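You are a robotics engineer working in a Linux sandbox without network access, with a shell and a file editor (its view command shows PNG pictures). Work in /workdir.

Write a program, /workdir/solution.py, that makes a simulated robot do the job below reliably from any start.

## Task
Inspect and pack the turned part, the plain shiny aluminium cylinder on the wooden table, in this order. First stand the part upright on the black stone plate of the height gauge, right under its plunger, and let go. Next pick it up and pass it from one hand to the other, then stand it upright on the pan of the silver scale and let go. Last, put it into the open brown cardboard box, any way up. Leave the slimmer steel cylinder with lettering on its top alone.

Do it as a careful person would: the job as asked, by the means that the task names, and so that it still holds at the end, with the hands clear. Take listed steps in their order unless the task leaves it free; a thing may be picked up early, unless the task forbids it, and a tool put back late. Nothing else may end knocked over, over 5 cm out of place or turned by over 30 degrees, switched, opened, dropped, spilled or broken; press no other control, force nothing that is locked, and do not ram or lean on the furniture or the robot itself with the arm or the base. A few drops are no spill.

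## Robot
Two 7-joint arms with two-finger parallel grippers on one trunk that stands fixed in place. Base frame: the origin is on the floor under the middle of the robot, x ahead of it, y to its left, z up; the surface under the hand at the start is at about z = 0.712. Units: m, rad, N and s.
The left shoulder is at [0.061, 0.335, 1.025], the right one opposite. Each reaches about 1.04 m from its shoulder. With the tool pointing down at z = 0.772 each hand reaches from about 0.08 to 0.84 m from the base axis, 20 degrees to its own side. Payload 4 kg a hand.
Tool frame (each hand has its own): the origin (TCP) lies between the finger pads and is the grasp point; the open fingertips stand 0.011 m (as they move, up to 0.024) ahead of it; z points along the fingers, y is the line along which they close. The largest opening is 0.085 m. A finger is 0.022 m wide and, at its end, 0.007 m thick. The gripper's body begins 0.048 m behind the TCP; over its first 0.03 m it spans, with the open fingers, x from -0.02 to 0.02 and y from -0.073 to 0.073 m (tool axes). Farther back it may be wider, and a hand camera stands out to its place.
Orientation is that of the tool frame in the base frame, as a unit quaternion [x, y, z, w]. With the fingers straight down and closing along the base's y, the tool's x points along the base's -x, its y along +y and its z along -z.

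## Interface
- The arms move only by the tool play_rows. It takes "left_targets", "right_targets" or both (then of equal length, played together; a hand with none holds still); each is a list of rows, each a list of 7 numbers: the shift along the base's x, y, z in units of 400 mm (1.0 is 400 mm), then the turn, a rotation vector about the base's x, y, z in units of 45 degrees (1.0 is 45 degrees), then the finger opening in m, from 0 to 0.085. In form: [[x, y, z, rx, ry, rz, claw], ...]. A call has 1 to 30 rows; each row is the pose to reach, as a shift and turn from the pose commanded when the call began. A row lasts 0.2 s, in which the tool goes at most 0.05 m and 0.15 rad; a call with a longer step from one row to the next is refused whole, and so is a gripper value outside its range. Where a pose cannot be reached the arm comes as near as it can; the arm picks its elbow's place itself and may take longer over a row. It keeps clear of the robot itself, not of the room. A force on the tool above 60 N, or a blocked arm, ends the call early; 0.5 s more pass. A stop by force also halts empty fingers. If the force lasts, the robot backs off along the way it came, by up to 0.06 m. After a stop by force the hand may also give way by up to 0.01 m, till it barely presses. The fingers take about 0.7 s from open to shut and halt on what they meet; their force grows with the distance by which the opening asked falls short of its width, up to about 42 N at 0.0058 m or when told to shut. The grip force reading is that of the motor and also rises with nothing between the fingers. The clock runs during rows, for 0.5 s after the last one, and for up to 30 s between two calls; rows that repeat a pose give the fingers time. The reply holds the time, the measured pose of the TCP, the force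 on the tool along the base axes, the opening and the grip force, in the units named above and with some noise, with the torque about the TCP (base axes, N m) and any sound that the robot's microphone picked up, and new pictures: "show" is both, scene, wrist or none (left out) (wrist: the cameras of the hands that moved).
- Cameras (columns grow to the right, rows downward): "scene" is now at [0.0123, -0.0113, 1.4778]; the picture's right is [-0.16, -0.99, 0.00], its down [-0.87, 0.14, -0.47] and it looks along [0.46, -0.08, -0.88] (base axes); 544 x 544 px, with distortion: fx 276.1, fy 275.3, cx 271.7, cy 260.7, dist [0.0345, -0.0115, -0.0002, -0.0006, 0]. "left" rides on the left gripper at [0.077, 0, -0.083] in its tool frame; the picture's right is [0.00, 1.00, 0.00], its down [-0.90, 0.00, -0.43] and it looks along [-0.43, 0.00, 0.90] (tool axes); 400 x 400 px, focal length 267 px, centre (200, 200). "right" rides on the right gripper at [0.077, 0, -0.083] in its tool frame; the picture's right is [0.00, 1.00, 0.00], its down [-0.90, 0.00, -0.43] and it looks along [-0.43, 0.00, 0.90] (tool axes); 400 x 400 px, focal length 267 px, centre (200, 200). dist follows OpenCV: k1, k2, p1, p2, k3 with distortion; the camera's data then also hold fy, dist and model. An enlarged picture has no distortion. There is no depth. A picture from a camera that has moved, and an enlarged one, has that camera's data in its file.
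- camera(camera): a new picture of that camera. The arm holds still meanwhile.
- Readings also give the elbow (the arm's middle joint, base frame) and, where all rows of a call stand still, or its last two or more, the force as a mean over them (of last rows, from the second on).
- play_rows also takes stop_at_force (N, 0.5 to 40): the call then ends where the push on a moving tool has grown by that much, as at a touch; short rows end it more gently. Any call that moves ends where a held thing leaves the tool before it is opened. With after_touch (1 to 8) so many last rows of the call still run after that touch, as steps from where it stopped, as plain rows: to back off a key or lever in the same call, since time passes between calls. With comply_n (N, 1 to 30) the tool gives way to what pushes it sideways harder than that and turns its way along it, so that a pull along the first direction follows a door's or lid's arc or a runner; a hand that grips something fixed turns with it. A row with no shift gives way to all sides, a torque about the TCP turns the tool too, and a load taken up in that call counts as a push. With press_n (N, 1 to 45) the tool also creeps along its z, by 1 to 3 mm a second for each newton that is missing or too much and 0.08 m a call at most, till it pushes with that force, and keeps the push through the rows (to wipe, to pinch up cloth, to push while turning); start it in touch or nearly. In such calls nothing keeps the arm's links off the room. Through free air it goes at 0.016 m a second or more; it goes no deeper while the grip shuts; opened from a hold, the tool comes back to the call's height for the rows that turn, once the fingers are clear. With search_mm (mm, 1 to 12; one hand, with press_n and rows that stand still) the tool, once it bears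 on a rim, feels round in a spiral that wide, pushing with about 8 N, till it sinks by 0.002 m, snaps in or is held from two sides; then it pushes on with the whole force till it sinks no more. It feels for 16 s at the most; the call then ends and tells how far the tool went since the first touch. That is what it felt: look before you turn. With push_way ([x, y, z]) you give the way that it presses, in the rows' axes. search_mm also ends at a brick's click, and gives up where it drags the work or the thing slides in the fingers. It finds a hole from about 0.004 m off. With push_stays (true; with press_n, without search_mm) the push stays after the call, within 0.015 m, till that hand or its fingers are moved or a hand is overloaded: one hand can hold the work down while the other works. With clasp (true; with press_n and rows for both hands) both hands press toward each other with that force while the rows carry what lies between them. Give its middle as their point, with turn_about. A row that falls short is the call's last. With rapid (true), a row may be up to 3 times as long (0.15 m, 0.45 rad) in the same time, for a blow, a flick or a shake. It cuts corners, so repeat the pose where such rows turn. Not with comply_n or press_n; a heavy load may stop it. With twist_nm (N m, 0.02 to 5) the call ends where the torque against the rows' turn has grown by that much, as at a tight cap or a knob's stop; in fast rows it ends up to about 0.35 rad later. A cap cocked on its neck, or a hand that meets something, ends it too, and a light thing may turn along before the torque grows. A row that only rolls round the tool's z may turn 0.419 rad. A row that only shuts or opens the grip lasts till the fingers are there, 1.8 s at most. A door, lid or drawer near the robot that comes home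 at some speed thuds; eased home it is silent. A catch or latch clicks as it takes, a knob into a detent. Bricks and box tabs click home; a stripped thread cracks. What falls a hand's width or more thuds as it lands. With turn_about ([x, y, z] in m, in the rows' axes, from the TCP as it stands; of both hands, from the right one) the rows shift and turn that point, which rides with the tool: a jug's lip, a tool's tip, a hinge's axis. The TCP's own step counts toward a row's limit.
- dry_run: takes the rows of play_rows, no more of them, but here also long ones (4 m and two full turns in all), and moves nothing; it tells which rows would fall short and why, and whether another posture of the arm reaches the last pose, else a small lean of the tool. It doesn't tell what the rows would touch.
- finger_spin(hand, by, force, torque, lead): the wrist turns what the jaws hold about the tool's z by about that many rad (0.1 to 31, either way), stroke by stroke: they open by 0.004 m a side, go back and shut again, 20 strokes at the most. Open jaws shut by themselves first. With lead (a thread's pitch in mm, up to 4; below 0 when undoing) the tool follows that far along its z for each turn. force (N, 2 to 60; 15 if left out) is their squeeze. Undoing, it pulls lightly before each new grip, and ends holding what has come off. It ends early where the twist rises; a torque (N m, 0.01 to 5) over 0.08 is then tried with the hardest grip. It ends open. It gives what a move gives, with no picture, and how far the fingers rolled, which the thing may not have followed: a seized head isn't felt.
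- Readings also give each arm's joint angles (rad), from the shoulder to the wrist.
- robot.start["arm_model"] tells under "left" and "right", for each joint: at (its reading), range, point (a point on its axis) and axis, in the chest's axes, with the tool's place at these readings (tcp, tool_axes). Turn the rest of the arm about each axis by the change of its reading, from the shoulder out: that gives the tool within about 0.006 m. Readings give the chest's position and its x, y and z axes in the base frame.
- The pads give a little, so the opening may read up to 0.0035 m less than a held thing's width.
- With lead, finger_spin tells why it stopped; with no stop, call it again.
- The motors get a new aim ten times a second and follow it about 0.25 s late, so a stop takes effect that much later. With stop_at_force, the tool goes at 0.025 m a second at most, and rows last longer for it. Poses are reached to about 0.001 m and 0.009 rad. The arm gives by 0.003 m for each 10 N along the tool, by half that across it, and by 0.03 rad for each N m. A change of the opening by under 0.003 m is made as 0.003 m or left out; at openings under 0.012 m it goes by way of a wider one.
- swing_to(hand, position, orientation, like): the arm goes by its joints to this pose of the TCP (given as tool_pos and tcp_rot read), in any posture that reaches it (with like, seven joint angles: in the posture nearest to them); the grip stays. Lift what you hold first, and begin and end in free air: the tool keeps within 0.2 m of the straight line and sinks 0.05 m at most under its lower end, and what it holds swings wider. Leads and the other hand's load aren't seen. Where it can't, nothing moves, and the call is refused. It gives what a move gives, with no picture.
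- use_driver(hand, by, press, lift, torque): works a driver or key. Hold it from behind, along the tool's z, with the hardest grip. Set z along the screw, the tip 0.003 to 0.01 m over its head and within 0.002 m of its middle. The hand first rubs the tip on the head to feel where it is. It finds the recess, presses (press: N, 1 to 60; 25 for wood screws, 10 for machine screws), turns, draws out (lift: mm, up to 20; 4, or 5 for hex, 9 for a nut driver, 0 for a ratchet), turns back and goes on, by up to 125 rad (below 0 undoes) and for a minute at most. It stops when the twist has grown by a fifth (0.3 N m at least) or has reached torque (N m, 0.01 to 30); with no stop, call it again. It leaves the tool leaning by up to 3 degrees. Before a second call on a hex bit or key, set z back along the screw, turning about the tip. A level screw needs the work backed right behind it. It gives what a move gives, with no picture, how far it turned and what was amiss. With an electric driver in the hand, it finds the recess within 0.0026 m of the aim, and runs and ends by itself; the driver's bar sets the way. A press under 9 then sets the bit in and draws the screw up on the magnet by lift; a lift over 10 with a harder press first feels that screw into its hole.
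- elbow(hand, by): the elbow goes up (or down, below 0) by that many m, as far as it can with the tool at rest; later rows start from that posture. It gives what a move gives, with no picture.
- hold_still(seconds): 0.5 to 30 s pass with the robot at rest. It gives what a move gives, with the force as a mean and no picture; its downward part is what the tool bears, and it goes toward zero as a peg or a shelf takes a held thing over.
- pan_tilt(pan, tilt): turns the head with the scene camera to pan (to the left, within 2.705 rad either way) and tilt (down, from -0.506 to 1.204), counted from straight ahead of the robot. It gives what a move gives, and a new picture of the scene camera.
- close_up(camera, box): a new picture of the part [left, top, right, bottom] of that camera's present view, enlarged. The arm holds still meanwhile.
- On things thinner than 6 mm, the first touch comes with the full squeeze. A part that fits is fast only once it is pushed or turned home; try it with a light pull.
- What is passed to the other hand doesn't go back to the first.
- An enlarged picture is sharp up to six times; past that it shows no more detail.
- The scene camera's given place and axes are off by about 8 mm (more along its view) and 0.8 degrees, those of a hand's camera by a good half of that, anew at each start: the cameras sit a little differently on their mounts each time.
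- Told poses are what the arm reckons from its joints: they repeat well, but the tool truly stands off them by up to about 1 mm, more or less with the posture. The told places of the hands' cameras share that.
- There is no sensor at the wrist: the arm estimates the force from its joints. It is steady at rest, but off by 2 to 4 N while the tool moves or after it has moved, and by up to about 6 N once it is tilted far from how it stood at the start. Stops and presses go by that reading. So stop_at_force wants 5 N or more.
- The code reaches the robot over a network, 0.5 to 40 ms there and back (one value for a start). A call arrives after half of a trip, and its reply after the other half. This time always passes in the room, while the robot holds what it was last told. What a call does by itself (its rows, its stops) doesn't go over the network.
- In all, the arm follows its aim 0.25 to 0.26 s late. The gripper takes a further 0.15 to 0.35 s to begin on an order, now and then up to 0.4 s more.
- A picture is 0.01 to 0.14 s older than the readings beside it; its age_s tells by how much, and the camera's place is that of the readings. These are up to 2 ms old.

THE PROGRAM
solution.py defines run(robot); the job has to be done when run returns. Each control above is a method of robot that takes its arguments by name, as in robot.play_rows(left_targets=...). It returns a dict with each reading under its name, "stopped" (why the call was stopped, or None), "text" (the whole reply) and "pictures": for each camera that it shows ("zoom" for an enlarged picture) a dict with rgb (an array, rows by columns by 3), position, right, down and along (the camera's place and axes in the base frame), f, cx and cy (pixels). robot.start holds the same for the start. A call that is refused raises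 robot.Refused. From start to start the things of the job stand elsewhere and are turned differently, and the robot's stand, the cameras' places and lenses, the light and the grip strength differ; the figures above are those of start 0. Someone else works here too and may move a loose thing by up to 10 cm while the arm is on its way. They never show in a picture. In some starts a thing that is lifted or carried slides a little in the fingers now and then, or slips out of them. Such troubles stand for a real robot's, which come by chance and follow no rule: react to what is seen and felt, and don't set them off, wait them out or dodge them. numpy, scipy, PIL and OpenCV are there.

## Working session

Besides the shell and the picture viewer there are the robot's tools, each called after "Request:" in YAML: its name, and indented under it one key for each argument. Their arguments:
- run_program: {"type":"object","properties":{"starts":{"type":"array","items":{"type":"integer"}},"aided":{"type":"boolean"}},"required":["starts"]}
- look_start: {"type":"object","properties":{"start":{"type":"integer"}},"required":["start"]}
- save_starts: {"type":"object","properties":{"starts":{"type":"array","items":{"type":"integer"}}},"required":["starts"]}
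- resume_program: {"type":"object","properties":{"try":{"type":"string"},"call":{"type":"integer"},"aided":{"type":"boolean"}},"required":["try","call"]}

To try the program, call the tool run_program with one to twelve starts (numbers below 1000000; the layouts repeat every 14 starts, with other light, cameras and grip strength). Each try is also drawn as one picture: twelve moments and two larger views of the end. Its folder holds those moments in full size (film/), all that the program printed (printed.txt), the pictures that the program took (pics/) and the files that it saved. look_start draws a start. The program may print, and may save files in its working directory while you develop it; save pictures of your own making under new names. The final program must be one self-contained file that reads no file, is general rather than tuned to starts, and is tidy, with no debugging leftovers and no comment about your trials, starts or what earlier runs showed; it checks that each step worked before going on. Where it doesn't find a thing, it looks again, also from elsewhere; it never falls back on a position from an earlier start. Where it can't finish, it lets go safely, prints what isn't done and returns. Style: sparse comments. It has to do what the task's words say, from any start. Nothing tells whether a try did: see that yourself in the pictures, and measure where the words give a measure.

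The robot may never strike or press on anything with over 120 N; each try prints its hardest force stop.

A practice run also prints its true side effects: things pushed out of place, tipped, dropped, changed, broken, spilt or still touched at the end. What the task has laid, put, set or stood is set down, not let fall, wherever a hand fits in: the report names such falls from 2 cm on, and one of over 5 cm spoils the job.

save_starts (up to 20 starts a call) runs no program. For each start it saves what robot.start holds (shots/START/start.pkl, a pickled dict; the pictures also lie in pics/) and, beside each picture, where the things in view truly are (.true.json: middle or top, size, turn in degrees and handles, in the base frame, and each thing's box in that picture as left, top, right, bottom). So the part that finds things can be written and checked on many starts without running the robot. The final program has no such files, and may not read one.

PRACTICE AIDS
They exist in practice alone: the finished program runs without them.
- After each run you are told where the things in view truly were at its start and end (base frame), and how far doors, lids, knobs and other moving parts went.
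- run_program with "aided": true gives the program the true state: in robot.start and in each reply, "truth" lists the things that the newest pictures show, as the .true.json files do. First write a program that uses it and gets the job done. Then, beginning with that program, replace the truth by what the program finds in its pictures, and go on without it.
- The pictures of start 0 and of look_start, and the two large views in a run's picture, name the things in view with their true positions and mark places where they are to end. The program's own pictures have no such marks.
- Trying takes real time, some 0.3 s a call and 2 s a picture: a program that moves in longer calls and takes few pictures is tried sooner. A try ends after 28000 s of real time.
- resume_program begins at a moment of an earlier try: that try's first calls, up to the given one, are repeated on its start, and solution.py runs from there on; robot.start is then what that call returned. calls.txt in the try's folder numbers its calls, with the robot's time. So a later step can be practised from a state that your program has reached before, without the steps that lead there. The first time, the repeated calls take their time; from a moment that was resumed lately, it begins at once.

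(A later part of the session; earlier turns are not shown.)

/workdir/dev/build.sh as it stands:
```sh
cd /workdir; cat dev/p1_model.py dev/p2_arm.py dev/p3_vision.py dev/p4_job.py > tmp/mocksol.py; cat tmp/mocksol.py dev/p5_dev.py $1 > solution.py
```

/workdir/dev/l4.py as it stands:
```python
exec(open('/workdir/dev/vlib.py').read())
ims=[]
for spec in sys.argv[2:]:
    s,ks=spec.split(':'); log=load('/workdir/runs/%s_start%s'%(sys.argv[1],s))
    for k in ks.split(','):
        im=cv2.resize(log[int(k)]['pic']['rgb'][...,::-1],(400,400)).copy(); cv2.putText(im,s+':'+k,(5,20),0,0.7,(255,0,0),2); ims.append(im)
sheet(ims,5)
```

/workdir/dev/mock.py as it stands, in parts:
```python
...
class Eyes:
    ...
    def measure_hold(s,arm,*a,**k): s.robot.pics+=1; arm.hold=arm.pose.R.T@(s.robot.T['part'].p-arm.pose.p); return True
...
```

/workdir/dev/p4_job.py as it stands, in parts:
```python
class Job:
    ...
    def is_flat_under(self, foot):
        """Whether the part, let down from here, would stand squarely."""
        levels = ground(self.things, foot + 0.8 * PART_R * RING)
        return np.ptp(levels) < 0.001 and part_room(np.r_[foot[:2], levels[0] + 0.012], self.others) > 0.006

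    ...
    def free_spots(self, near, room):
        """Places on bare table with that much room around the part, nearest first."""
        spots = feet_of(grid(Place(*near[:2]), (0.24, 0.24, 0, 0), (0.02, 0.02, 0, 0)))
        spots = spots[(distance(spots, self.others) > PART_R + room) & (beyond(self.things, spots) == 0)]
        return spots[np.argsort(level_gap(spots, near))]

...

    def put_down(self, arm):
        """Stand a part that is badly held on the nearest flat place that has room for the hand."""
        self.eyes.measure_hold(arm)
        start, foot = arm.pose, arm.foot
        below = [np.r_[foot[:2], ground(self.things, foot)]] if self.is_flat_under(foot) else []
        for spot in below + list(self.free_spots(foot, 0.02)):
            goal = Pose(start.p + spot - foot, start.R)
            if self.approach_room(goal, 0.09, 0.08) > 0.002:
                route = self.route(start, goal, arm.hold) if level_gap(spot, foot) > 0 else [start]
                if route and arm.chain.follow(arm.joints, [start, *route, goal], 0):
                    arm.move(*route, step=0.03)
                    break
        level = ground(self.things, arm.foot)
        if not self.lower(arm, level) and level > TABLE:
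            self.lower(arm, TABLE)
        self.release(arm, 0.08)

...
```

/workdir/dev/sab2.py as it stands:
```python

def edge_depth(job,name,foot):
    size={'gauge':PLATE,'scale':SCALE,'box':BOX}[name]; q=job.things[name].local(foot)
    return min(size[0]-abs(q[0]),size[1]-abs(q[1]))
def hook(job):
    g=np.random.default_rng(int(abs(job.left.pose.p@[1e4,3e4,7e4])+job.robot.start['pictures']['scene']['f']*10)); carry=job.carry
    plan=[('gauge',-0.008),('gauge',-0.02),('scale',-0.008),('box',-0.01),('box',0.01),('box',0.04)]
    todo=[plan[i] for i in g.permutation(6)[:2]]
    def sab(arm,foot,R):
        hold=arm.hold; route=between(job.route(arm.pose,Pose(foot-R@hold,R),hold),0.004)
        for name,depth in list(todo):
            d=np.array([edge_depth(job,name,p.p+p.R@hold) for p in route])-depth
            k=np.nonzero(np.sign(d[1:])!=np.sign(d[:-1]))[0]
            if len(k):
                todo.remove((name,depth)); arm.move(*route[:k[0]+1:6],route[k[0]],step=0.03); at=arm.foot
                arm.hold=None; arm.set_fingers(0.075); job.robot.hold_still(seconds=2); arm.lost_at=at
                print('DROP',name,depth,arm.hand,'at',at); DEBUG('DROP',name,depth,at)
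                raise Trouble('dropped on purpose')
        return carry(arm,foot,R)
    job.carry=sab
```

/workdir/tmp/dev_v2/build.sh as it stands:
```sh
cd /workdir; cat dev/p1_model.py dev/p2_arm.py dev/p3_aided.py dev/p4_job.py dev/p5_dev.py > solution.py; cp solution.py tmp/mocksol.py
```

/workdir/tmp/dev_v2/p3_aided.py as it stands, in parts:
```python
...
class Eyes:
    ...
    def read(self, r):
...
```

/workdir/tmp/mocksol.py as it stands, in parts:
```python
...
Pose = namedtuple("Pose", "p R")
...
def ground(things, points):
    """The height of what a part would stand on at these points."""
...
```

View /workdir/runs/015_start25/film.png

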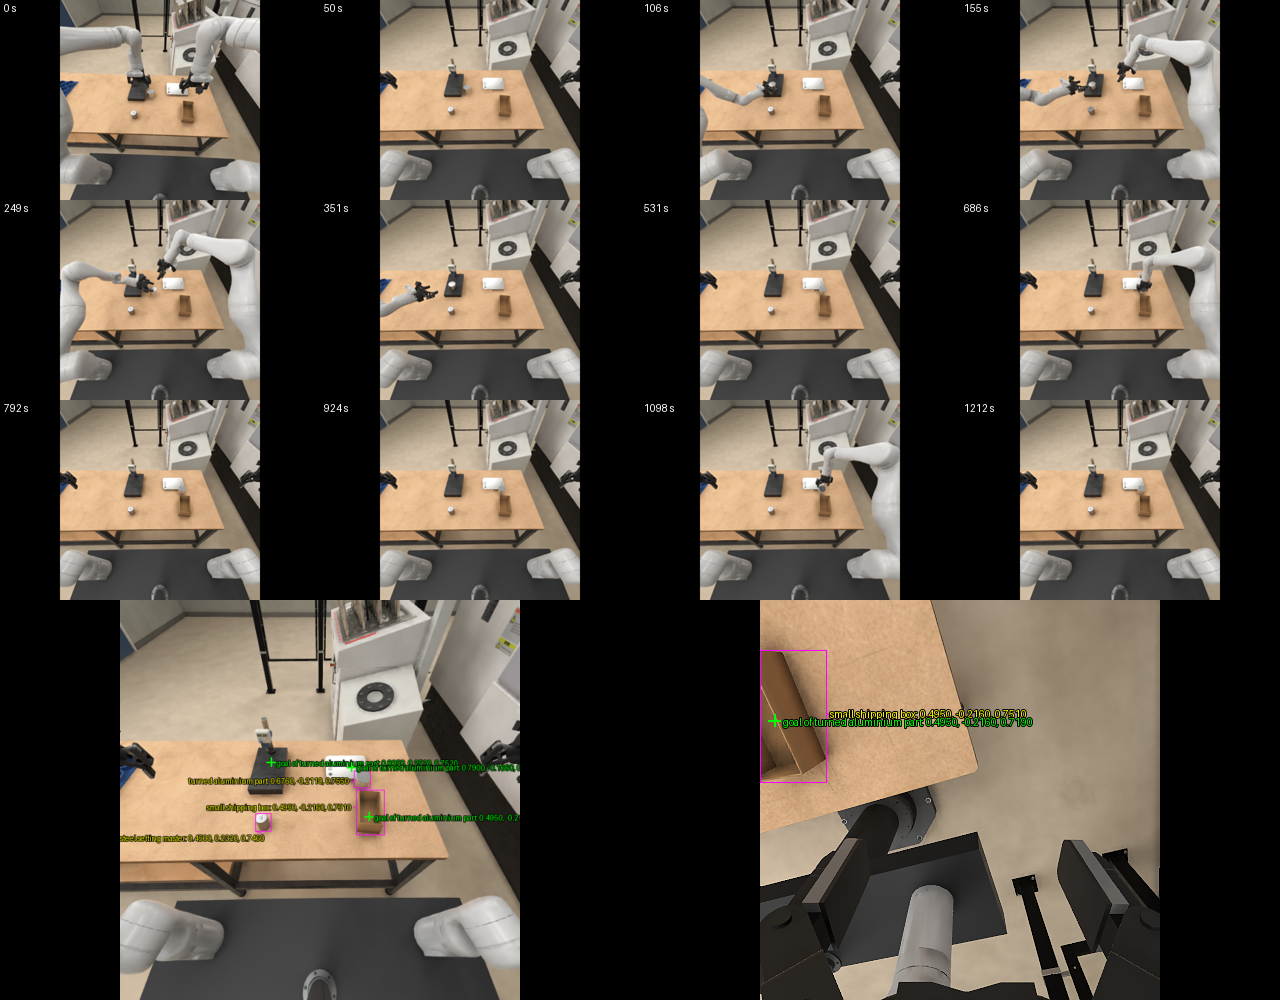

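```bash
cd /workdir; python3 - <<'E'
s=open('dev/p4_job.py').read()
old=s[s.index("    def put_down(self, arm):"):s.index("            goal = Pose(start.p + spot - foot, start.R)")]
new='''    def put_down(self, arm):
        """Stand a badly held part on the nearest flat place with room for the hand; a crooked one needs more room."""
        upright = self.eyes.measure_hold(arm)
        start, foot = arm.pose, arm.foot
        below = np.r_[foot[:2], ground(self.things, foot)]
        spots = list(self.free_spots(foot, 0.02 if upright else 0.04))
        if self.is_flat_under(foot) and (upright or foot[2] < below[2] + 0.004):
            spots.insert(0, below)
        for spot in spots:
'''
s=s.replace(old,new)
open('dev/p4_job.py','w').write(s)
E
sh dev/build.sh; OMP_NUM_THREADS=1 python3 dev/mock.py 0 6 -q -i | cut -c1-200; grep -n -E " 51[0-9]\.[0-9]" runs/015_start25/calls.txt; python3 dev/l4.py 015 25:108,109,111,114,115
```

```text
2 ok room 0.0016 sim 582 calls 239 pics 104 cpu 7.6 [0.    0.    0.004] ('left', ['lower', 'put_down', 'clear_hands', 'attempt'], 'gauge', [['move', 'hand_over', 'attempt', 'run']])
3 ok room 0.0015 sim 559 calls 225 pics 97 cpu 7.7 [ 0.    -0.     0.004] ('left', ['lower', 'put_down', 'clear_hands', 'attempt'], 'gauge', [['move', 'carry', 'hand_over', 'attempt']])
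295:295 510.3 s play_rows
296:296 511.8 s play_rows
297:297 511.9 s camera
298:298 513.4 s play_rows
299:299 513.4 s camera
300:300 515.5 s play_rows
301:301 516.7 s play_rows
302:302 519.2 s play_rows
```

View /workdir/tmp/a.png

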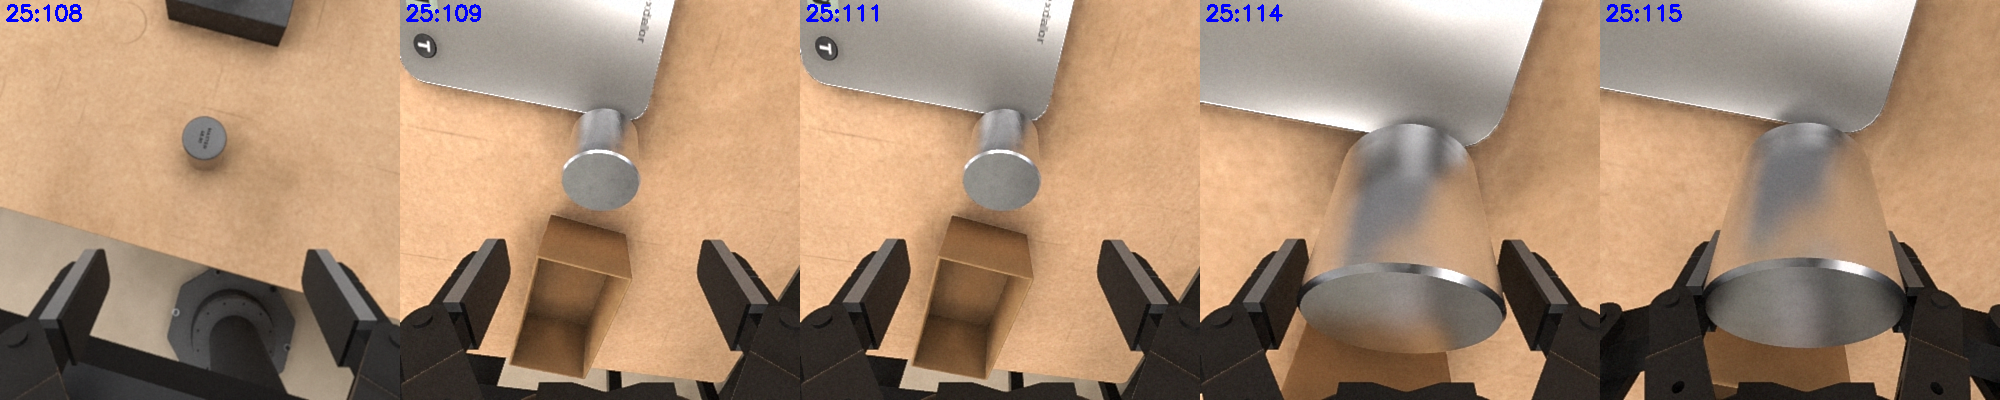

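Request:
run_program:
  starts: [25,33,34,35,36,37,38,39,40,41,42,43]
  aided: true

```text
start 25: the program ran to its end; ended at 237 s after 150 calls; force stops 0; side effects: none; picture: runs/016_start25/film.png
truly, at the start (base frame, m): turned aluminium part middle [0.691, 0.118, 0.746], turned 179.0 degrees; measuring spot top [0.805, 0.252, 0.752], turned 180.0 degrees; bench scale pan top [0.79, -0.166, 0.73], turned 180.0 degrees; small shipping box middle [0.495, -0.216, 0.751], turned 173.0 degrees; steel setting master middle [0.45, 0.232, 0.746], turned 180.0 degrees; zero button middle [0.792, 0.264, 0.89], slid to -0.0 (shut 0.0, open 0.004); gauge plunger middle [0.81, 0.252, 0.831], slid to -0.0 (shut 0.0, open 0.01); height gauge middle [0.77, 0.252, 0.832], turned 180.0 degrees; bench scale tare button middle [0.735, -0.062, 0.731], slid to -0.0 (shut 0.0, open 0.002)
truly, at the end (base frame, m): turned aluminium part middle [0.497, -0.216, 0.75], turned 144.0 degrees; measuring spot top [0.805, 0.252, 0.752], turned 180.0 degrees; bench scale pan top [0.79, -0.166, 0.73], turned 180.0 degrees; small shipping box middle [0.495, -0.216, 0.751], turned 173.0 degrees; steel setting master middle [0.45, 0.232, 0.746], turned 180.0 degrees
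truly, parts that move: zero button slides from 0 (shut) to 4 (open) mm: -0 at the start, -0 to -0 on the way, -0 at the end; gauge plunger slides from 0 (shut) to 10 (open) mm: -0 at the start, -0 to 0.8 on the way, -0 at the end; bench scale tare button slides from 0 (shut) to 2 (open) mm: -0 at the start, -0 to -0 on the way, -0 at the end
Done.

start 33: the program ran to its end; ended at 323 s after 204 calls; force stops 0; side effects: none; picture: runs/016_start33/film.png
truly, at the start (base frame, m): turned aluminium part middle [0.555, 0.156, 0.746], turned 138.0 degrees; measuring spot top [0.855, 0.374, 0.752], turned -180.0 degrees; bench scale pan top [0.84, -0.044, 0.73], turned 180.0 degrees; small shipping box middle [0.446, -0.223, 0.751], turned -128.0 degrees; steel setting master middle [0.5, 0.354, 0.746], turned 180.0 degrees
truly, at the end (base frame, m): turned aluminium part middle [0.444, -0.224, 0.75], turned 34.0 degrees; measuring spot top [0.855, 0.374, 0.752], turned -180.0 degrees; bench scale pan top [0.84, -0.044, 0.73], turned 180.0 degrees; small shipping box middle [0.446, -0.223, 0.751], turned -128.0 degrees; steel setting master middle [0.5, 0.354, 0.746], turned 180.0 degrees
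truly, parts that move: bench scale tare button slides from 0 (shut) to 2 (open) mm: -0 at the start, -0 to -0 on the way, -0 at the end; zero button slides from 0 (shut) to 4 (open) mm: -0 at the start, -0 to -0 on the way, -0 at the end; gauge plunger slides from 0 (shut) to 10 (open) mm: -0 at the start, -0 to 0.8 on the way, -0 at the end
Trouble: the part has slid in the right hand
Done.

start 34: the program ran to its end; ended at 409 s after 243 calls; force stops 0; side effects: none; picture: runs/016_start34/film.png
truly, at the start (base frame, m): turned aluminium part middle [0.562, 0.087, 0.746], turned -179.0 degrees; measuring spot top [0.705, 0.288, 0.752], turned 180.0 degrees; bench scale pan top [0.69, -0.13, 0.73], turned 180.0 degrees; small shipping box middle [0.398, -0.386, 0.751], turned -76.0 degrees; steel setting master middle [0.35, 0.268, 0.746], turned 180.0 degrees; gauge plunger middle [0.71, 0.288, 0.831], slid to -0.0 (shut 0.0, open 0.01); height gauge middle [0.67, 0.288, 0.832], turned 180.0 degrees; bench scale tare button middle [0.635, -0.026, 0.731], slid to -0.0 (shut 0.0, open 0.002)
truly, at the end (base frame, m): turned aluminium part middle [0.396, -0.386, 0.75], turned 130.0 degrees; measuring spot top [0.705, 0.288, 0.752], turned 180.0 degrees; bench scale pan top [0.69, -0.13, 0.73], turned 180.0 degrees; small shipping box middle [0.398, -0.386, 0.751], turned -76.0 degrees; steel setting master middle [0.35, 0.268, 0.746], turned 180.0 degrees
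truly, parts that move: gauge plunger slides from 0 (shut) to 10 (open) mm: -0 at the start, -0 to 0.8 on the way, -0 at the end; bench scale tare button slides from 0 (shut) to 2 (open) mm: -0 at the start, -0 to -0 on the way, -0 at the end; zero button slides from 0 (shut) to 4 (open) mm: -0 at the start, -0 to -0 on the way, -0 at the end
Trouble: the part has slid in the left hand
Trouble: the part has slid in the right hand
Done.

start 35: the program ran to its end; ended at 248 s after 157 calls; force stops 0; side effects: none; picture: runs/016_start35/film.png
truly, at the start (base frame, m): turned aluminium part middle [0.497, -0.051, 0.746], turned -179.0 degrees; measuring spot top [0.724, 0.12, 0.752], turned -180.0 degrees; bench scale pan top [0.709, -0.298, 0.73], turned 180.0 degrees; small shipping box middle [0.383, -0.327, 0.751], turned 91.0 degrees; steel setting master middle [0.369, 0.1, 0.746], turned 180.0 degrees; zero button middle [0.711, 0.132, 0.89], slid to -0.0 (shut 0.0, open 0.004); gauge plunger middle [0.729, 0.12, 0.831], slid to -0.0 (shut 0.0, open 0.01); height gauge middle [0.689, 0.12, 0.832], turned -180.0 degrees; bench scale middle [0.709, -0.28, 0.721], turned 180.0 degrees; bench scale tare button middle [0.654, -0.194, 0.731], slid to -0.0 (shut 0.0, open 0.002)
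truly, at the end (base frame, m): turned aluminium part middle [0.382, -0.325, 0.75], turned 66.0 degrees; measuring spot top [0.724, 0.12, 0.752], turned -180.0 degrees; bench scale pan top [0.709, -0.298, 0.73], turned -180.0 degrees; small shipping box middle [0.383, -0.327, 0.751], turned 91.0 degrees
truly, parts that move: zero button slides from 0 (shut) to 4 (open) mm: -0 at the start, -0 to -0 on the way, -0 at the end; gauge plunger slides from 0 (shut) to 10 (open) mm: -0 at the start, -0 to 0.8 on the way, -0 at the end; bench scale tare button slides from 0 (shut) to 2 (open) mm: -0 at the start, -0 to -0 on the way, -0 at the end
Done.

start 36: the program ran to its end; ended at 318 s after 201 calls; force stops 0; side effects: none; picture: runs/016_start36/film.png
truly, at the start (base frame, m): turned aluminium part middle [0.726, -0.092, 0.746], turned -146.0 degrees; measuring spot top [0.887, 0.22, 0.752], turned 180.0 degrees; bench scale pan top [0.872, -0.198, 0.73], turned 180.0 degrees; small shipping box middle [0.441, -0.146, 0.751], turned -172.0 degrees; steel setting master middle [0.532, 0.2, 0.746], turned 180.0 degrees
truly, at the end (base frame, m): turned aluminium part middle [0.441, -0.144, 0.75], turned -105.0 degrees; measuring spot top [0.887, 0.22, 0.752], turned 180.0 degrees; bench scale pan top [0.872, -0.198, 0.73], turned 180.0 degrees; small shipping box middle [0.441, -0.146, 0.751], turned -172.0 degrees
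truly, parts that move: bench scale tare button slides from 0 (shut) to 2 (open) mm: -0 at the start, -0 to -0 on the way, -0 at the end; gauge plunger slides from 0 (shut) to 10 (open) mm: -0 at the start, -0 to 0.8 on the way, -0 at the end; zero button slides from 0 (shut) to 4 (open) mm: -0 at the start, -0 to -0 on the way, -0 at the end
Trouble: the part has slid in the right hand
Done.

start 37: the program ran to its end; ended at 231 s after 159 calls; force stops 0; side effects: none; picture: runs/016_start37/film.png
truly, at the start (base frame, m): turned aluminium part middle [0.389, -0.009, 0.746], turned 121.0 degrees; measuring spot top [0.755, 0.098, 0.752], turned 180.0 degrees; bench scale pan top [0.74, -0.32, 0.73], turned 180.0 degrees; small shipping box middle [0.445, -0.276, 0.751], turned -63.0 degrees; steel setting master middle [0.4, 0.078, 0.746], turned 180.0 degrees; zero button middle [0.742, 0.11, 0.89], slid to -0.0 (shut 0.0, open 0.004); bench scale tare button middle [0.685, -0.216, 0.731], slid to -0.0 (shut 0.0, open 0.002); bench scale middle [0.74, -0.302, 0.721], turned 180.0 degrees; gauge plunger middle [0.76, 0.098, 0.831], slid to -0.0 (shut 0.0, open 0.01); height gauge middle [0.72, 0.098, 0.832], turned 180.0 degrees
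truly, at the end (base frame, m): turned aluminium part middle [0.447, -0.275, 0.75], turned 29.0 degrees; measuring spot top [0.755, 0.098, 0.752], turned 180.0 degrees; bench scale pan top [0.74, -0.32, 0.73], turned 180.0 degrees; small shipping box middle [0.445, -0.276, 0.751], turned -63.0 degrees
truly, parts that move: zero button slides from 0 (shut) to 4 (open) mm: -0 at the start, -0 to -0 on the way, -0 at the end; bench scale tare button slides from 0 (shut) to 2 (open) mm: -0 at the start, -0 to -0 on the way, -0 at the end; gauge plunger slides from 0 (shut) to 10 (open) mm: -0 at the start, -0 to 0.8 on the way, -0 at the end
Done.

start 38: the program ran to its end; ended at 319 s after 198 calls; force stops 0; side effects: none; picture: runs/016_start38/film.png
truly, at the start (base frame, m): turned aluminium part middle [0.401, -0.086, 0.746], turned 76.0 degrees; measuring spot top [0.755, 0.115, 0.752], turned 180.0 degrees; bench scale pan top [0.74, -0.303, 0.73], turned 180.0 degrees; small shipping box middle [0.438, -0.324, 0.751], turned -59.0 degrees; zero button middle [0.742, 0.127, 0.89], slid to -0.0 (shut 0.0, open 0.004); gauge plunger middle [0.76, 0.115, 0.831], slid to -0.0 (shut 0.0, open 0.01); steel setting master middle [0.4, 0.095, 0.746], turned 180.0 degrees; height gauge middle [0.72, 0.115, 0.832], turned 180.0 degrees; bench scale tare button middle [0.685, -0.199, 0.731], slid to -0.0 (shut 0.0, open 0.002); bench scale middle [0.74, -0.285, 0.721], turned 180.0 degrees
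truly, at the end (base frame, m): turned aluminium part middle [0.44, -0.327, 0.75], turned 57.0 degrees; measuring spot top [0.755, 0.115, 0.752], turned 180.0 degrees; bench scale pan top [0.74, -0.303, 0.73], turned 180.0 degrees; small shipping box middle [0.438, -0.324, 0.751], turned -59.0 degrees
truly, parts that move: zero button slides from 0 (shut) to 4 (open) mm: -0 at the start, -0 to -0 on the way, -0 at the end; gauge plunger slides from 0 (shut) to 10 (open) mm: -0 at the start, -0 to 0.8 on the way, -0 at the end; bench scale tare button slides from 0 (shut) to 2 (open) mm: -0 at the start, -0 to -0 on the way, -0 at the end
Trouble: the part has slid in the right hand
Done.

start 39: the program ran to its end; ended at 246 s after 150 calls; force stops 0; side effects: none; picture: runs/016_start39/film.png
truly, at the start (base frame, m): turned aluminium part middle [0.691, 0.118, 0.746], turned 179.0 degrees; measuring spot top [0.805, 0.252, 0.752], turned 180.0 degrees; bench scale pan top [0.79, -0.166, 0.73], turned 180.0 degrees; small shipping box middle [0.495, -0.216, 0.751], turned 173.0 degrees; steel setting master middle [0.45, 0.232, 0.746], turned 180.0 degrees; zero button middle [0.792, 0.264, 0.89], slid to -0.0 (shut 0.0, open 0.004)
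truly, at the end (base frame, m): turned aluminium part middle [0.497, -0.215, 0.75], turned 148.0 degrees; measuring spot top [0.805, 0.252, 0.752], turned 180.0 degrees; bench scale pan top [0.79, -0.166, 0.73], turned 180.0 degrees; small shipping box middle [0.495, -0.216, 0.751], turned 173.0 degrees; steel setting master middle [0.45, 0.232, 0.746], turned 180.0 degrees
truly, parts that move: zero button slides from 0 (shut) to 4 (open) mm: -0 at the start, -0 to -0 on the way, -0 at the end; bench scale tare button slides from 0 (shut) to 2 (open) mm: -0 at the start, -0 to -0 on the way, -0 at the end; gauge plunger slides from 0 (shut) to 10 (open) mm: -0 at the start, -0 to 0.8 on the way, -0 at the end
Done.

start 40: the program ran to its end; ended at 253 s after 159 calls; force stops 0; side effects: none; picture: runs/016_start40/film.png
truly, at the start (base frame, m): turned aluminium part middle [0.518, -0.075, 0.746], turned -73.0 degrees; measuring spot top [0.755, 0.214, 0.752], turned 180.0 degrees; bench scale pan top [0.74, -0.204, 0.73], turned 180.0 degrees; small shipping box middle [0.404, -0.358, 0.751], turned -160.0 degrees; steel setting master middle [0.4, 0.194, 0.746], turned 180.0 degrees; zero button middle [0.742, 0.226, 0.89], slid to -0.0 (shut 0.0, open 0.004); gauge plunger middle [0.76, 0.214, 0.831], slid to -0.0 (shut 0.0, open 0.01)
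truly, at the end (base frame, m): turned aluminium part middle [0.404, -0.358, 0.75], turned 96.0 degrees; measuring spot top [0.755, 0.214, 0.752], turned 180.0 degrees; bench scale pan top [0.74, -0.204, 0.73], turned 180.0 degrees; small shipping box middle [0.404, -0.358, 0.751], turned -160.0 degrees
truly, parts that move: zero button slides from 0 (shut) to 4 (open) mm: -0 at the start, -0 to -0 on the way, -0 at the end; gauge plunger slides from 0 (shut) to 10 (open) mm: -0 at the start, -0 to 0.8 on the way, -0 at the end; bench scale tare button slides from 0 (shut) to 2 (open) mm: -0 at the start, -0 to -0 on the way, -0 at the end
Done.

start 41: the program ran to its end; ended at 248 s after 167 calls; force stops 0; side effects: none; picture: runs/016_start41/film.png
truly, at the start (base frame, m): turned aluminium part middle [0.45, -0.044, 0.746], turned -140.0 degrees; measuring spot top [0.717, 0.22, 0.752], turned 180.0 degrees; bench scale pan top [0.702, -0.198, 0.73], turned 180.0 degrees; small shipping box middle [0.307, -0.445, 0.751], turned 81.0 degrees; steel setting master middle [0.362, 0.2, 0.746], turned 180.0 degrees; zero button middle [0.704, 0.232, 0.89], slid to -0.0 (shut 0.0, open 0.004); gauge plunger middle [0.722, 0.22, 0.831], slid to -0.0 (shut 0.0, open 0.01); height gauge middle [0.682, 0.22, 0.832], turned 180.0 degrees; bench scale tare button middle [0.647, -0.094, 0.731], slid to -0.0 (shut 0.0, open 0.002)
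truly, at the end (base frame, m): turned aluminium part middle [0.306, -0.442, 0.75], turned -90.0 degrees; measuring spot top [0.717, 0.22, 0.752], turned 180.0 degrees; bench scale pan top [0.702, -0.198, 0.73], turned 180.0 degrees; small shipping box middle [0.307, -0.445, 0.751], turned 81.0 degrees
truly, parts that move: zero button slides from 0 (shut) to 4 (open) mm: -0 at the start, -0 to -0 on the way, -0 at the end; gauge plunger slides from 0 (shut) to 10 (open) mm: -0 at the start, -0 to 0.9 on the way, -0 at the end; bench scale tare button slides from 0 (shut) to 2 (open) mm: -0 at the start, -0 to -0 on the way, -0 at the end
Done.

start 42: the program ran to its end; ended at 257 s after 158 calls; force stops 0; side effects: none; picture: runs/016_start42/film.png
truly, at the start (base frame, m): turned aluminium part middle [0.387, 0.115, 0.746], turned 160.0 degrees; measuring spot top [0.65, 0.32, 0.752], turned 180.0 degrees; bench scale pan top [0.635, -0.098, 0.73], turned 180.0 degrees; small shipping box middle [0.371, -0.329, 0.751], turned -114.0 degrees; bench scale middle [0.635, -0.08, 0.721], turned 180.0 degrees; bench scale tare button middle [0.58, 0.006, 0.731], slid to -0.0 (shut 0.0, open 0.002); steel setting master middle [0.295, 0.3, 0.746], turned 180.0 degrees; height gauge middle [0.615, 0.32, 0.832], turned 180.0 degrees
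truly, at the end (base frame, m): turned aluminium part middle [0.373, -0.328, 0.75], turned 28.0 degrees; measuring spot top [0.65, 0.32, 0.752], turned 180.0 degrees; bench scale pan top [0.635, -0.098, 0.73], turned 180.0 degrees; small shipping box middle [0.371, -0.329, 0.751], turned -114.0 degrees; steel setting master middle [0.295, 0.3, 0.746], turned 180.0 degrees; height gauge middle [0.615, 0.32, 0.832], turned 180.0 degrees
truly, parts that move: bench scale tare button slides from 0 (shut) to 2 (open) mm: -0 at the start, -0 to -0 on the way, -0 at the end; zero button slides from 0 (shut) to 4 (open) mm: -0 at the start, -0 to -0 on the way, -0 at the end; gauge plunger slides from 0 (shut) to 10 (open) mm: -0 at the start, -0 to 0.8 on the way, -0 at the end
Done.

start 43: the program ran to its end; ended at 259 s after 175 calls; force stops 0; side effects: none; picture: runs/016_start43/film.png
truly, at the start (base frame, m): turned aluminium part middle [0.603, -0.043, 0.746], turned -99.0 degrees; measuring spot top [0.755, 0.305, 0.752], turned 180.0 degrees; bench scale pan top [0.74, -0.113, 0.73], turned 180.0 degrees; small shipping box middle [0.402, -0.347, 0.751], turned -90.0 degrees; steel setting master middle [0.4, 0.285, 0.746], turned 180.0 degrees; bench scale tare button middle [0.685, -0.009, 0.731], slid to -0.0 (shut 0.0, open 0.002)
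truly, at the end (base frame, m): turned aluminium part middle [0.401, -0.349, 0.75], turned -66.0 degrees; measuring spot top [0.755, 0.305, 0.752], turned 180.0 degrees; bench scale pan top [0.74, -0.113, 0.73], turned 180.0 degrees; small shipping box middle [0.402, -0.347, 0.751], turned -90.0 degrees; steel setting master middle [0.4, 0.285, 0.746], turned 180.0 degrees
truly, parts that move: bench scale tare button slides from 0 (shut) to 2 (open) mm: -0 at the start, -0 to -0 on the way, -0 at the end; zero button slides from 0 (shut) to 4 (open) mm: -0 at the start, -0 to -0 on the way, -0 at the end; gauge plunger slides from 0 (shut) to 10 (open) mm: -0 at the start, -0 to 0.8 on the way, -0 at the end
Done.
```

```bash
cd /workdir; cat > dev/only_pack.py <<'E'

def hook(job):
    job.gauge=job.hand_over=job.weigh=lambda: None
E
sh dev/build.sh dev/only_pack.py; sed -n 300,306p runs/015_start25/calls.txt
```

```text
300 515.5 s play_rows
301 516.7 s play_rows
302 519.2 s play_rows
303 523.3 s play_rows
304 524.8 s play_rows
305 526.0 s play_rows
306 527.0 s play_rows
```

Request:
resume_program:
  try: "015_start25"
  call: 304
  aided: true

```text
start 25: the program ran to its end; ended at 723 s after 108 calls; force stops 0; side effects: none; picture: runs/017_start25/film.png
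truly, at the start (base frame, m): turned aluminium part middle [0.691, 0.118, 0.746], turned 179.0 degrees; measuring spot top [0.805, 0.252, 0.752], turned 180.0 degrees; bench scale pan top [0.79, -0.166, 0.73], turned 180.0 degrees; small shipping box middle [0.495, -0.216, 0.751], turned 173.0 degrees; steel setting master middle [0.45, 0.232, 0.746], turned 180.0 degrees; zero button middle [0.792, 0.264, 0.89], slid to -0.0 (shut 0.0, open 0.004); gauge plunger middle [0.81, 0.252, 0.831], slid to -0.0 (shut 0.0, open 0.01); height gauge middle [0.77, 0.252, 0.832], turned 180.0 degrees; bench scale tare button middle [0.735, -0.062, 0.731], slid to -0.0 (shut 0.0, open 0.002)
truly, at the end (base frame, m): turned aluminium part middle [0.497, -0.216, 0.75], turned 80.0 degrees; measuring spot top [0.805, 0.252, 0.752], turned 180.0 degrees; bench scale pan top [0.79, -0.166, 0.73], turned -180.0 degrees; small shipping box middle [0.495, -0.216, 0.751], turned 173.0 degrees; steel setting master middle [0.45, 0.232, 0.746], turned 180.0 degrees
truly, parts that move: zero button slides from 0 (shut) to 4 (open) mm: -0 at the start, -0 to -0 on the way, -0 at the end; gauge plunger slides from 0 (shut) to 10 (open) mm: -0 at the start, -0 to 0.8 on the way, -0 at the end; bench scale tare button slides from 0 (shut) to 2 (open) mm: -0 at the start, -0 to -0 on the way, -0 at the end
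Trouble: the part has slid in the right hand
Done.
```

```bash
cd /workdir; grep -v -E "overview|measure (box|scale|gauge|master)|inspect (left|right)" runs/017_start25/log.txt | cut -c1-150 | head -48; sh dev/build.sh
```

```text
survey part [(np.float64(0.45), array([ 0.684 , -0.2205,  0.    ,  0.712 ]))]
survey lying [(np.float64(0.45), array([ 0.684 , -0.2205,  0.    ,  0.712 ])), (np.float64(0.36), array([ 0.6882, -0.2175, -0.7   ,  0.712 ]))]
measure part 0.58 [ 0.666  -0.2235  0.      0.712 ]
top grip right [90.     10.4561] True 0.02 [-0.0559  0.9136 -0.5576  1.0097  0.4469  1.3246 -0.2418]
pic 8 take right true part [ 0.673  -0.224  -2.4958  0.708 ] (19,)
measure part 0.34 [ 0.6595 -0.2255  0.      0.712 ]
pic 9 take right true part [ 0.673  -0.224  -2.4958  0.708 ] (19,)
measure part 0.25 [ 0.657  -0.2268  0.      0.712 ]
take again True None
pic 10 take right true part [ 0.673  -0.224  -2.4958  0.708 ] (19,)
measure part 0.32 [ 0.6595 -0.2255  0.      0.712 ]
top grip right [90.     10.3821] True 0.02 [-0.0678  0.8985 -0.5647  1.0457  0.4487  1.3081 -0.2511]
pic 11 take right true part [ 0.673  -0.224  -2.4958  0.708 ] (19,)
measure part 0.36 [ 0.665 -0.225  0.     0.712]
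pic 12 take right true part [ 0.673  -0.224  -2.4958  0.708 ] (19,)
measure part 0.22 [ 0.6557 -0.2263  0.      0.712 ]
take again False None
pic 13 take right true part [ 0.673  -0.224  -2.4958  0.708 ] (19,)
measure part 0.16 [ 0.6675 -0.2235  0.      0.712 ]
take again False None
grip 0.066 21.2
pic 14 measure_hold right true part [ 0.673  -0.224  -2.4958  0.74  ] (19,)
hold right 0.2 [0.0045 0.001  0.0124] at [ 0.665  -0.225   0.7454] t 603.7
TROUBLE the part has slid in the right hand 586.7 603.7
pic 15 measure_hold right true part [ 0.673  -0.224  -2.4958  0.74  ] (19,)
hold right 0.21 [0.0045 0.001  0.0124] at [ 0.6652 -0.2251  0.7454] t 605.0
survey part [(np.float64(0.71), array([ 0.6495, -0.096 ,  0.    ,  0.712 ])), (0.55, array([ 0.6252, -0.105 ,  0.    ,  0.712 ]))]
measure part 0.77 [ 0.6435 -0.1035  0.      0.712 ]
top grip right [90.     21.6663] True 0.02 [ 0.1574  0.9384 -0.546   0.9504  0.4437  1.3519 -0.2268]
pic 24 take right true part [ 0.643  -0.102  -2.5307  0.712 ] (0,)
measure part 0.62 [ 0.644 -0.102  0.     0.712]
pic 25 take right true part [ 0.643  -0.102  -2.5307  0.712 ] (0,)
measure part 0.61 [ 0.6428 -0.1023  0.      0.712 ]
pic 26 take right true part [ 0.643  -0.102  -2.5307  0.712 ] (0,)
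measure part 0.71 [ 0.642  -0.1028  0.      0.712 ]
grip 0.0648 22.3
pic 27 measure_hold right true part [ 0.643  -0.102  -2.5307  0.727 ] (0,)
hold right 0.63 [ 0.0002  0.0003 -0.    ] at [ 0.6427 -0.1028  0.7277] t 692.3
pic 28 measure_hold right true part [ 0.577  -0.108  -2.3038  0.728 ] (0,)
hold right 0.64 [-0.0005  0.     -0.0004] at [ 0.5765 -0.1083  0.7289] t 693.6
pic 29 measure_hold right true part [ 0.525  -0.133  -2.0595  0.803 ] (0,)
hold right 0.58 [ 0.      0.0005 -0.0019] at [ 0.5245 -0.1332  0.8059] t 695.4
pic 30 measure_hold right true part [ 0.498  -0.215  -1.7453  0.805 ] (1,)
hold right 0.64 [ 0.0005 -0.0003 -0.0004] at [ 0.4967 -0.2146  0.8057] t 696.9
pic 31 pack right true part [ 0.497  -0.215  -1.7453  0.805 ] (1,)
has moved box 0.3 0.3 [-0.0013  0.      0.    ]
pic 32 measure_hold right true part [ 0.497  -0.216  -1.7453  0.716 ] (0,)
hold right 0.63 [-0.0005  0.0003  0.0004] at [ 0.4967 -0.2162  0.7161] t 704.2
```

Request:
resume_program:
  try: "015_start25"
  call: 304
  aided: true

```text
start 25: the program ran to its end; ended at 774 s after 172 calls; force stops 0; side effects: none; picture: runs/018_start25/film.png
truly, at the start (base frame, m): turned aluminium part middle [0.691, 0.118, 0.746], turned 179.0 degrees; measuring spot top [0.805, 0.252, 0.752], turned 180.0 degrees; bench scale pan top [0.79, -0.166, 0.73], turned 180.0 degrees; small shipping box middle [0.495, -0.216, 0.751], turned 173.0 degrees; steel setting master middle [0.45, 0.232, 0.746], turned 180.0 degrees; zero button middle [0.792, 0.264, 0.89], slid to -0.0 (shut 0.0, open 0.004); gauge plunger middle [0.81, 0.252, 0.831], slid to -0.0 (shut 0.0, open 0.01); height gauge middle [0.77, 0.252, 0.832], turned 180.0 degrees; bench scale tare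 button middle [0.735, -0.062, 0.731], slid to -0.0 (shut 0.0, open 0.002)
truly, at the end (base frame, m): turned aluminium part middle [0.498, -0.216, 0.75], turned -10.0 degrees; measuring spot top [0.805, 0.252, 0.752], turned 180.0 degrees; bench scale pan top [0.79, -0.166, 0.73], turned -180.0 degrees; small shipping box middle [0.495, -0.216, 0.751], turned 173.0 degrees; steel setting master middle [0.45, 0.232, 0.746], turned 180.0 degrees
truly, parts that move: zero button slides from 0 (shut) to 4 (open) mm: -0 at the start, -0 to -0 on the way, -0 at the end; gauge plunger slides from 0 (shut) to 10 (open) mm: -0 at the start, -0 to 0.8 on the way, -0 at the end; bench scale tare button slides from 0 (shut) to 2 (open) mm: -0 at the start, -0 to -0 on the way, -0 at the end
Done.
```

```bash
cd /workdir; sh dev/build.sh dev/sab2.py
```

```text
(no output)
```

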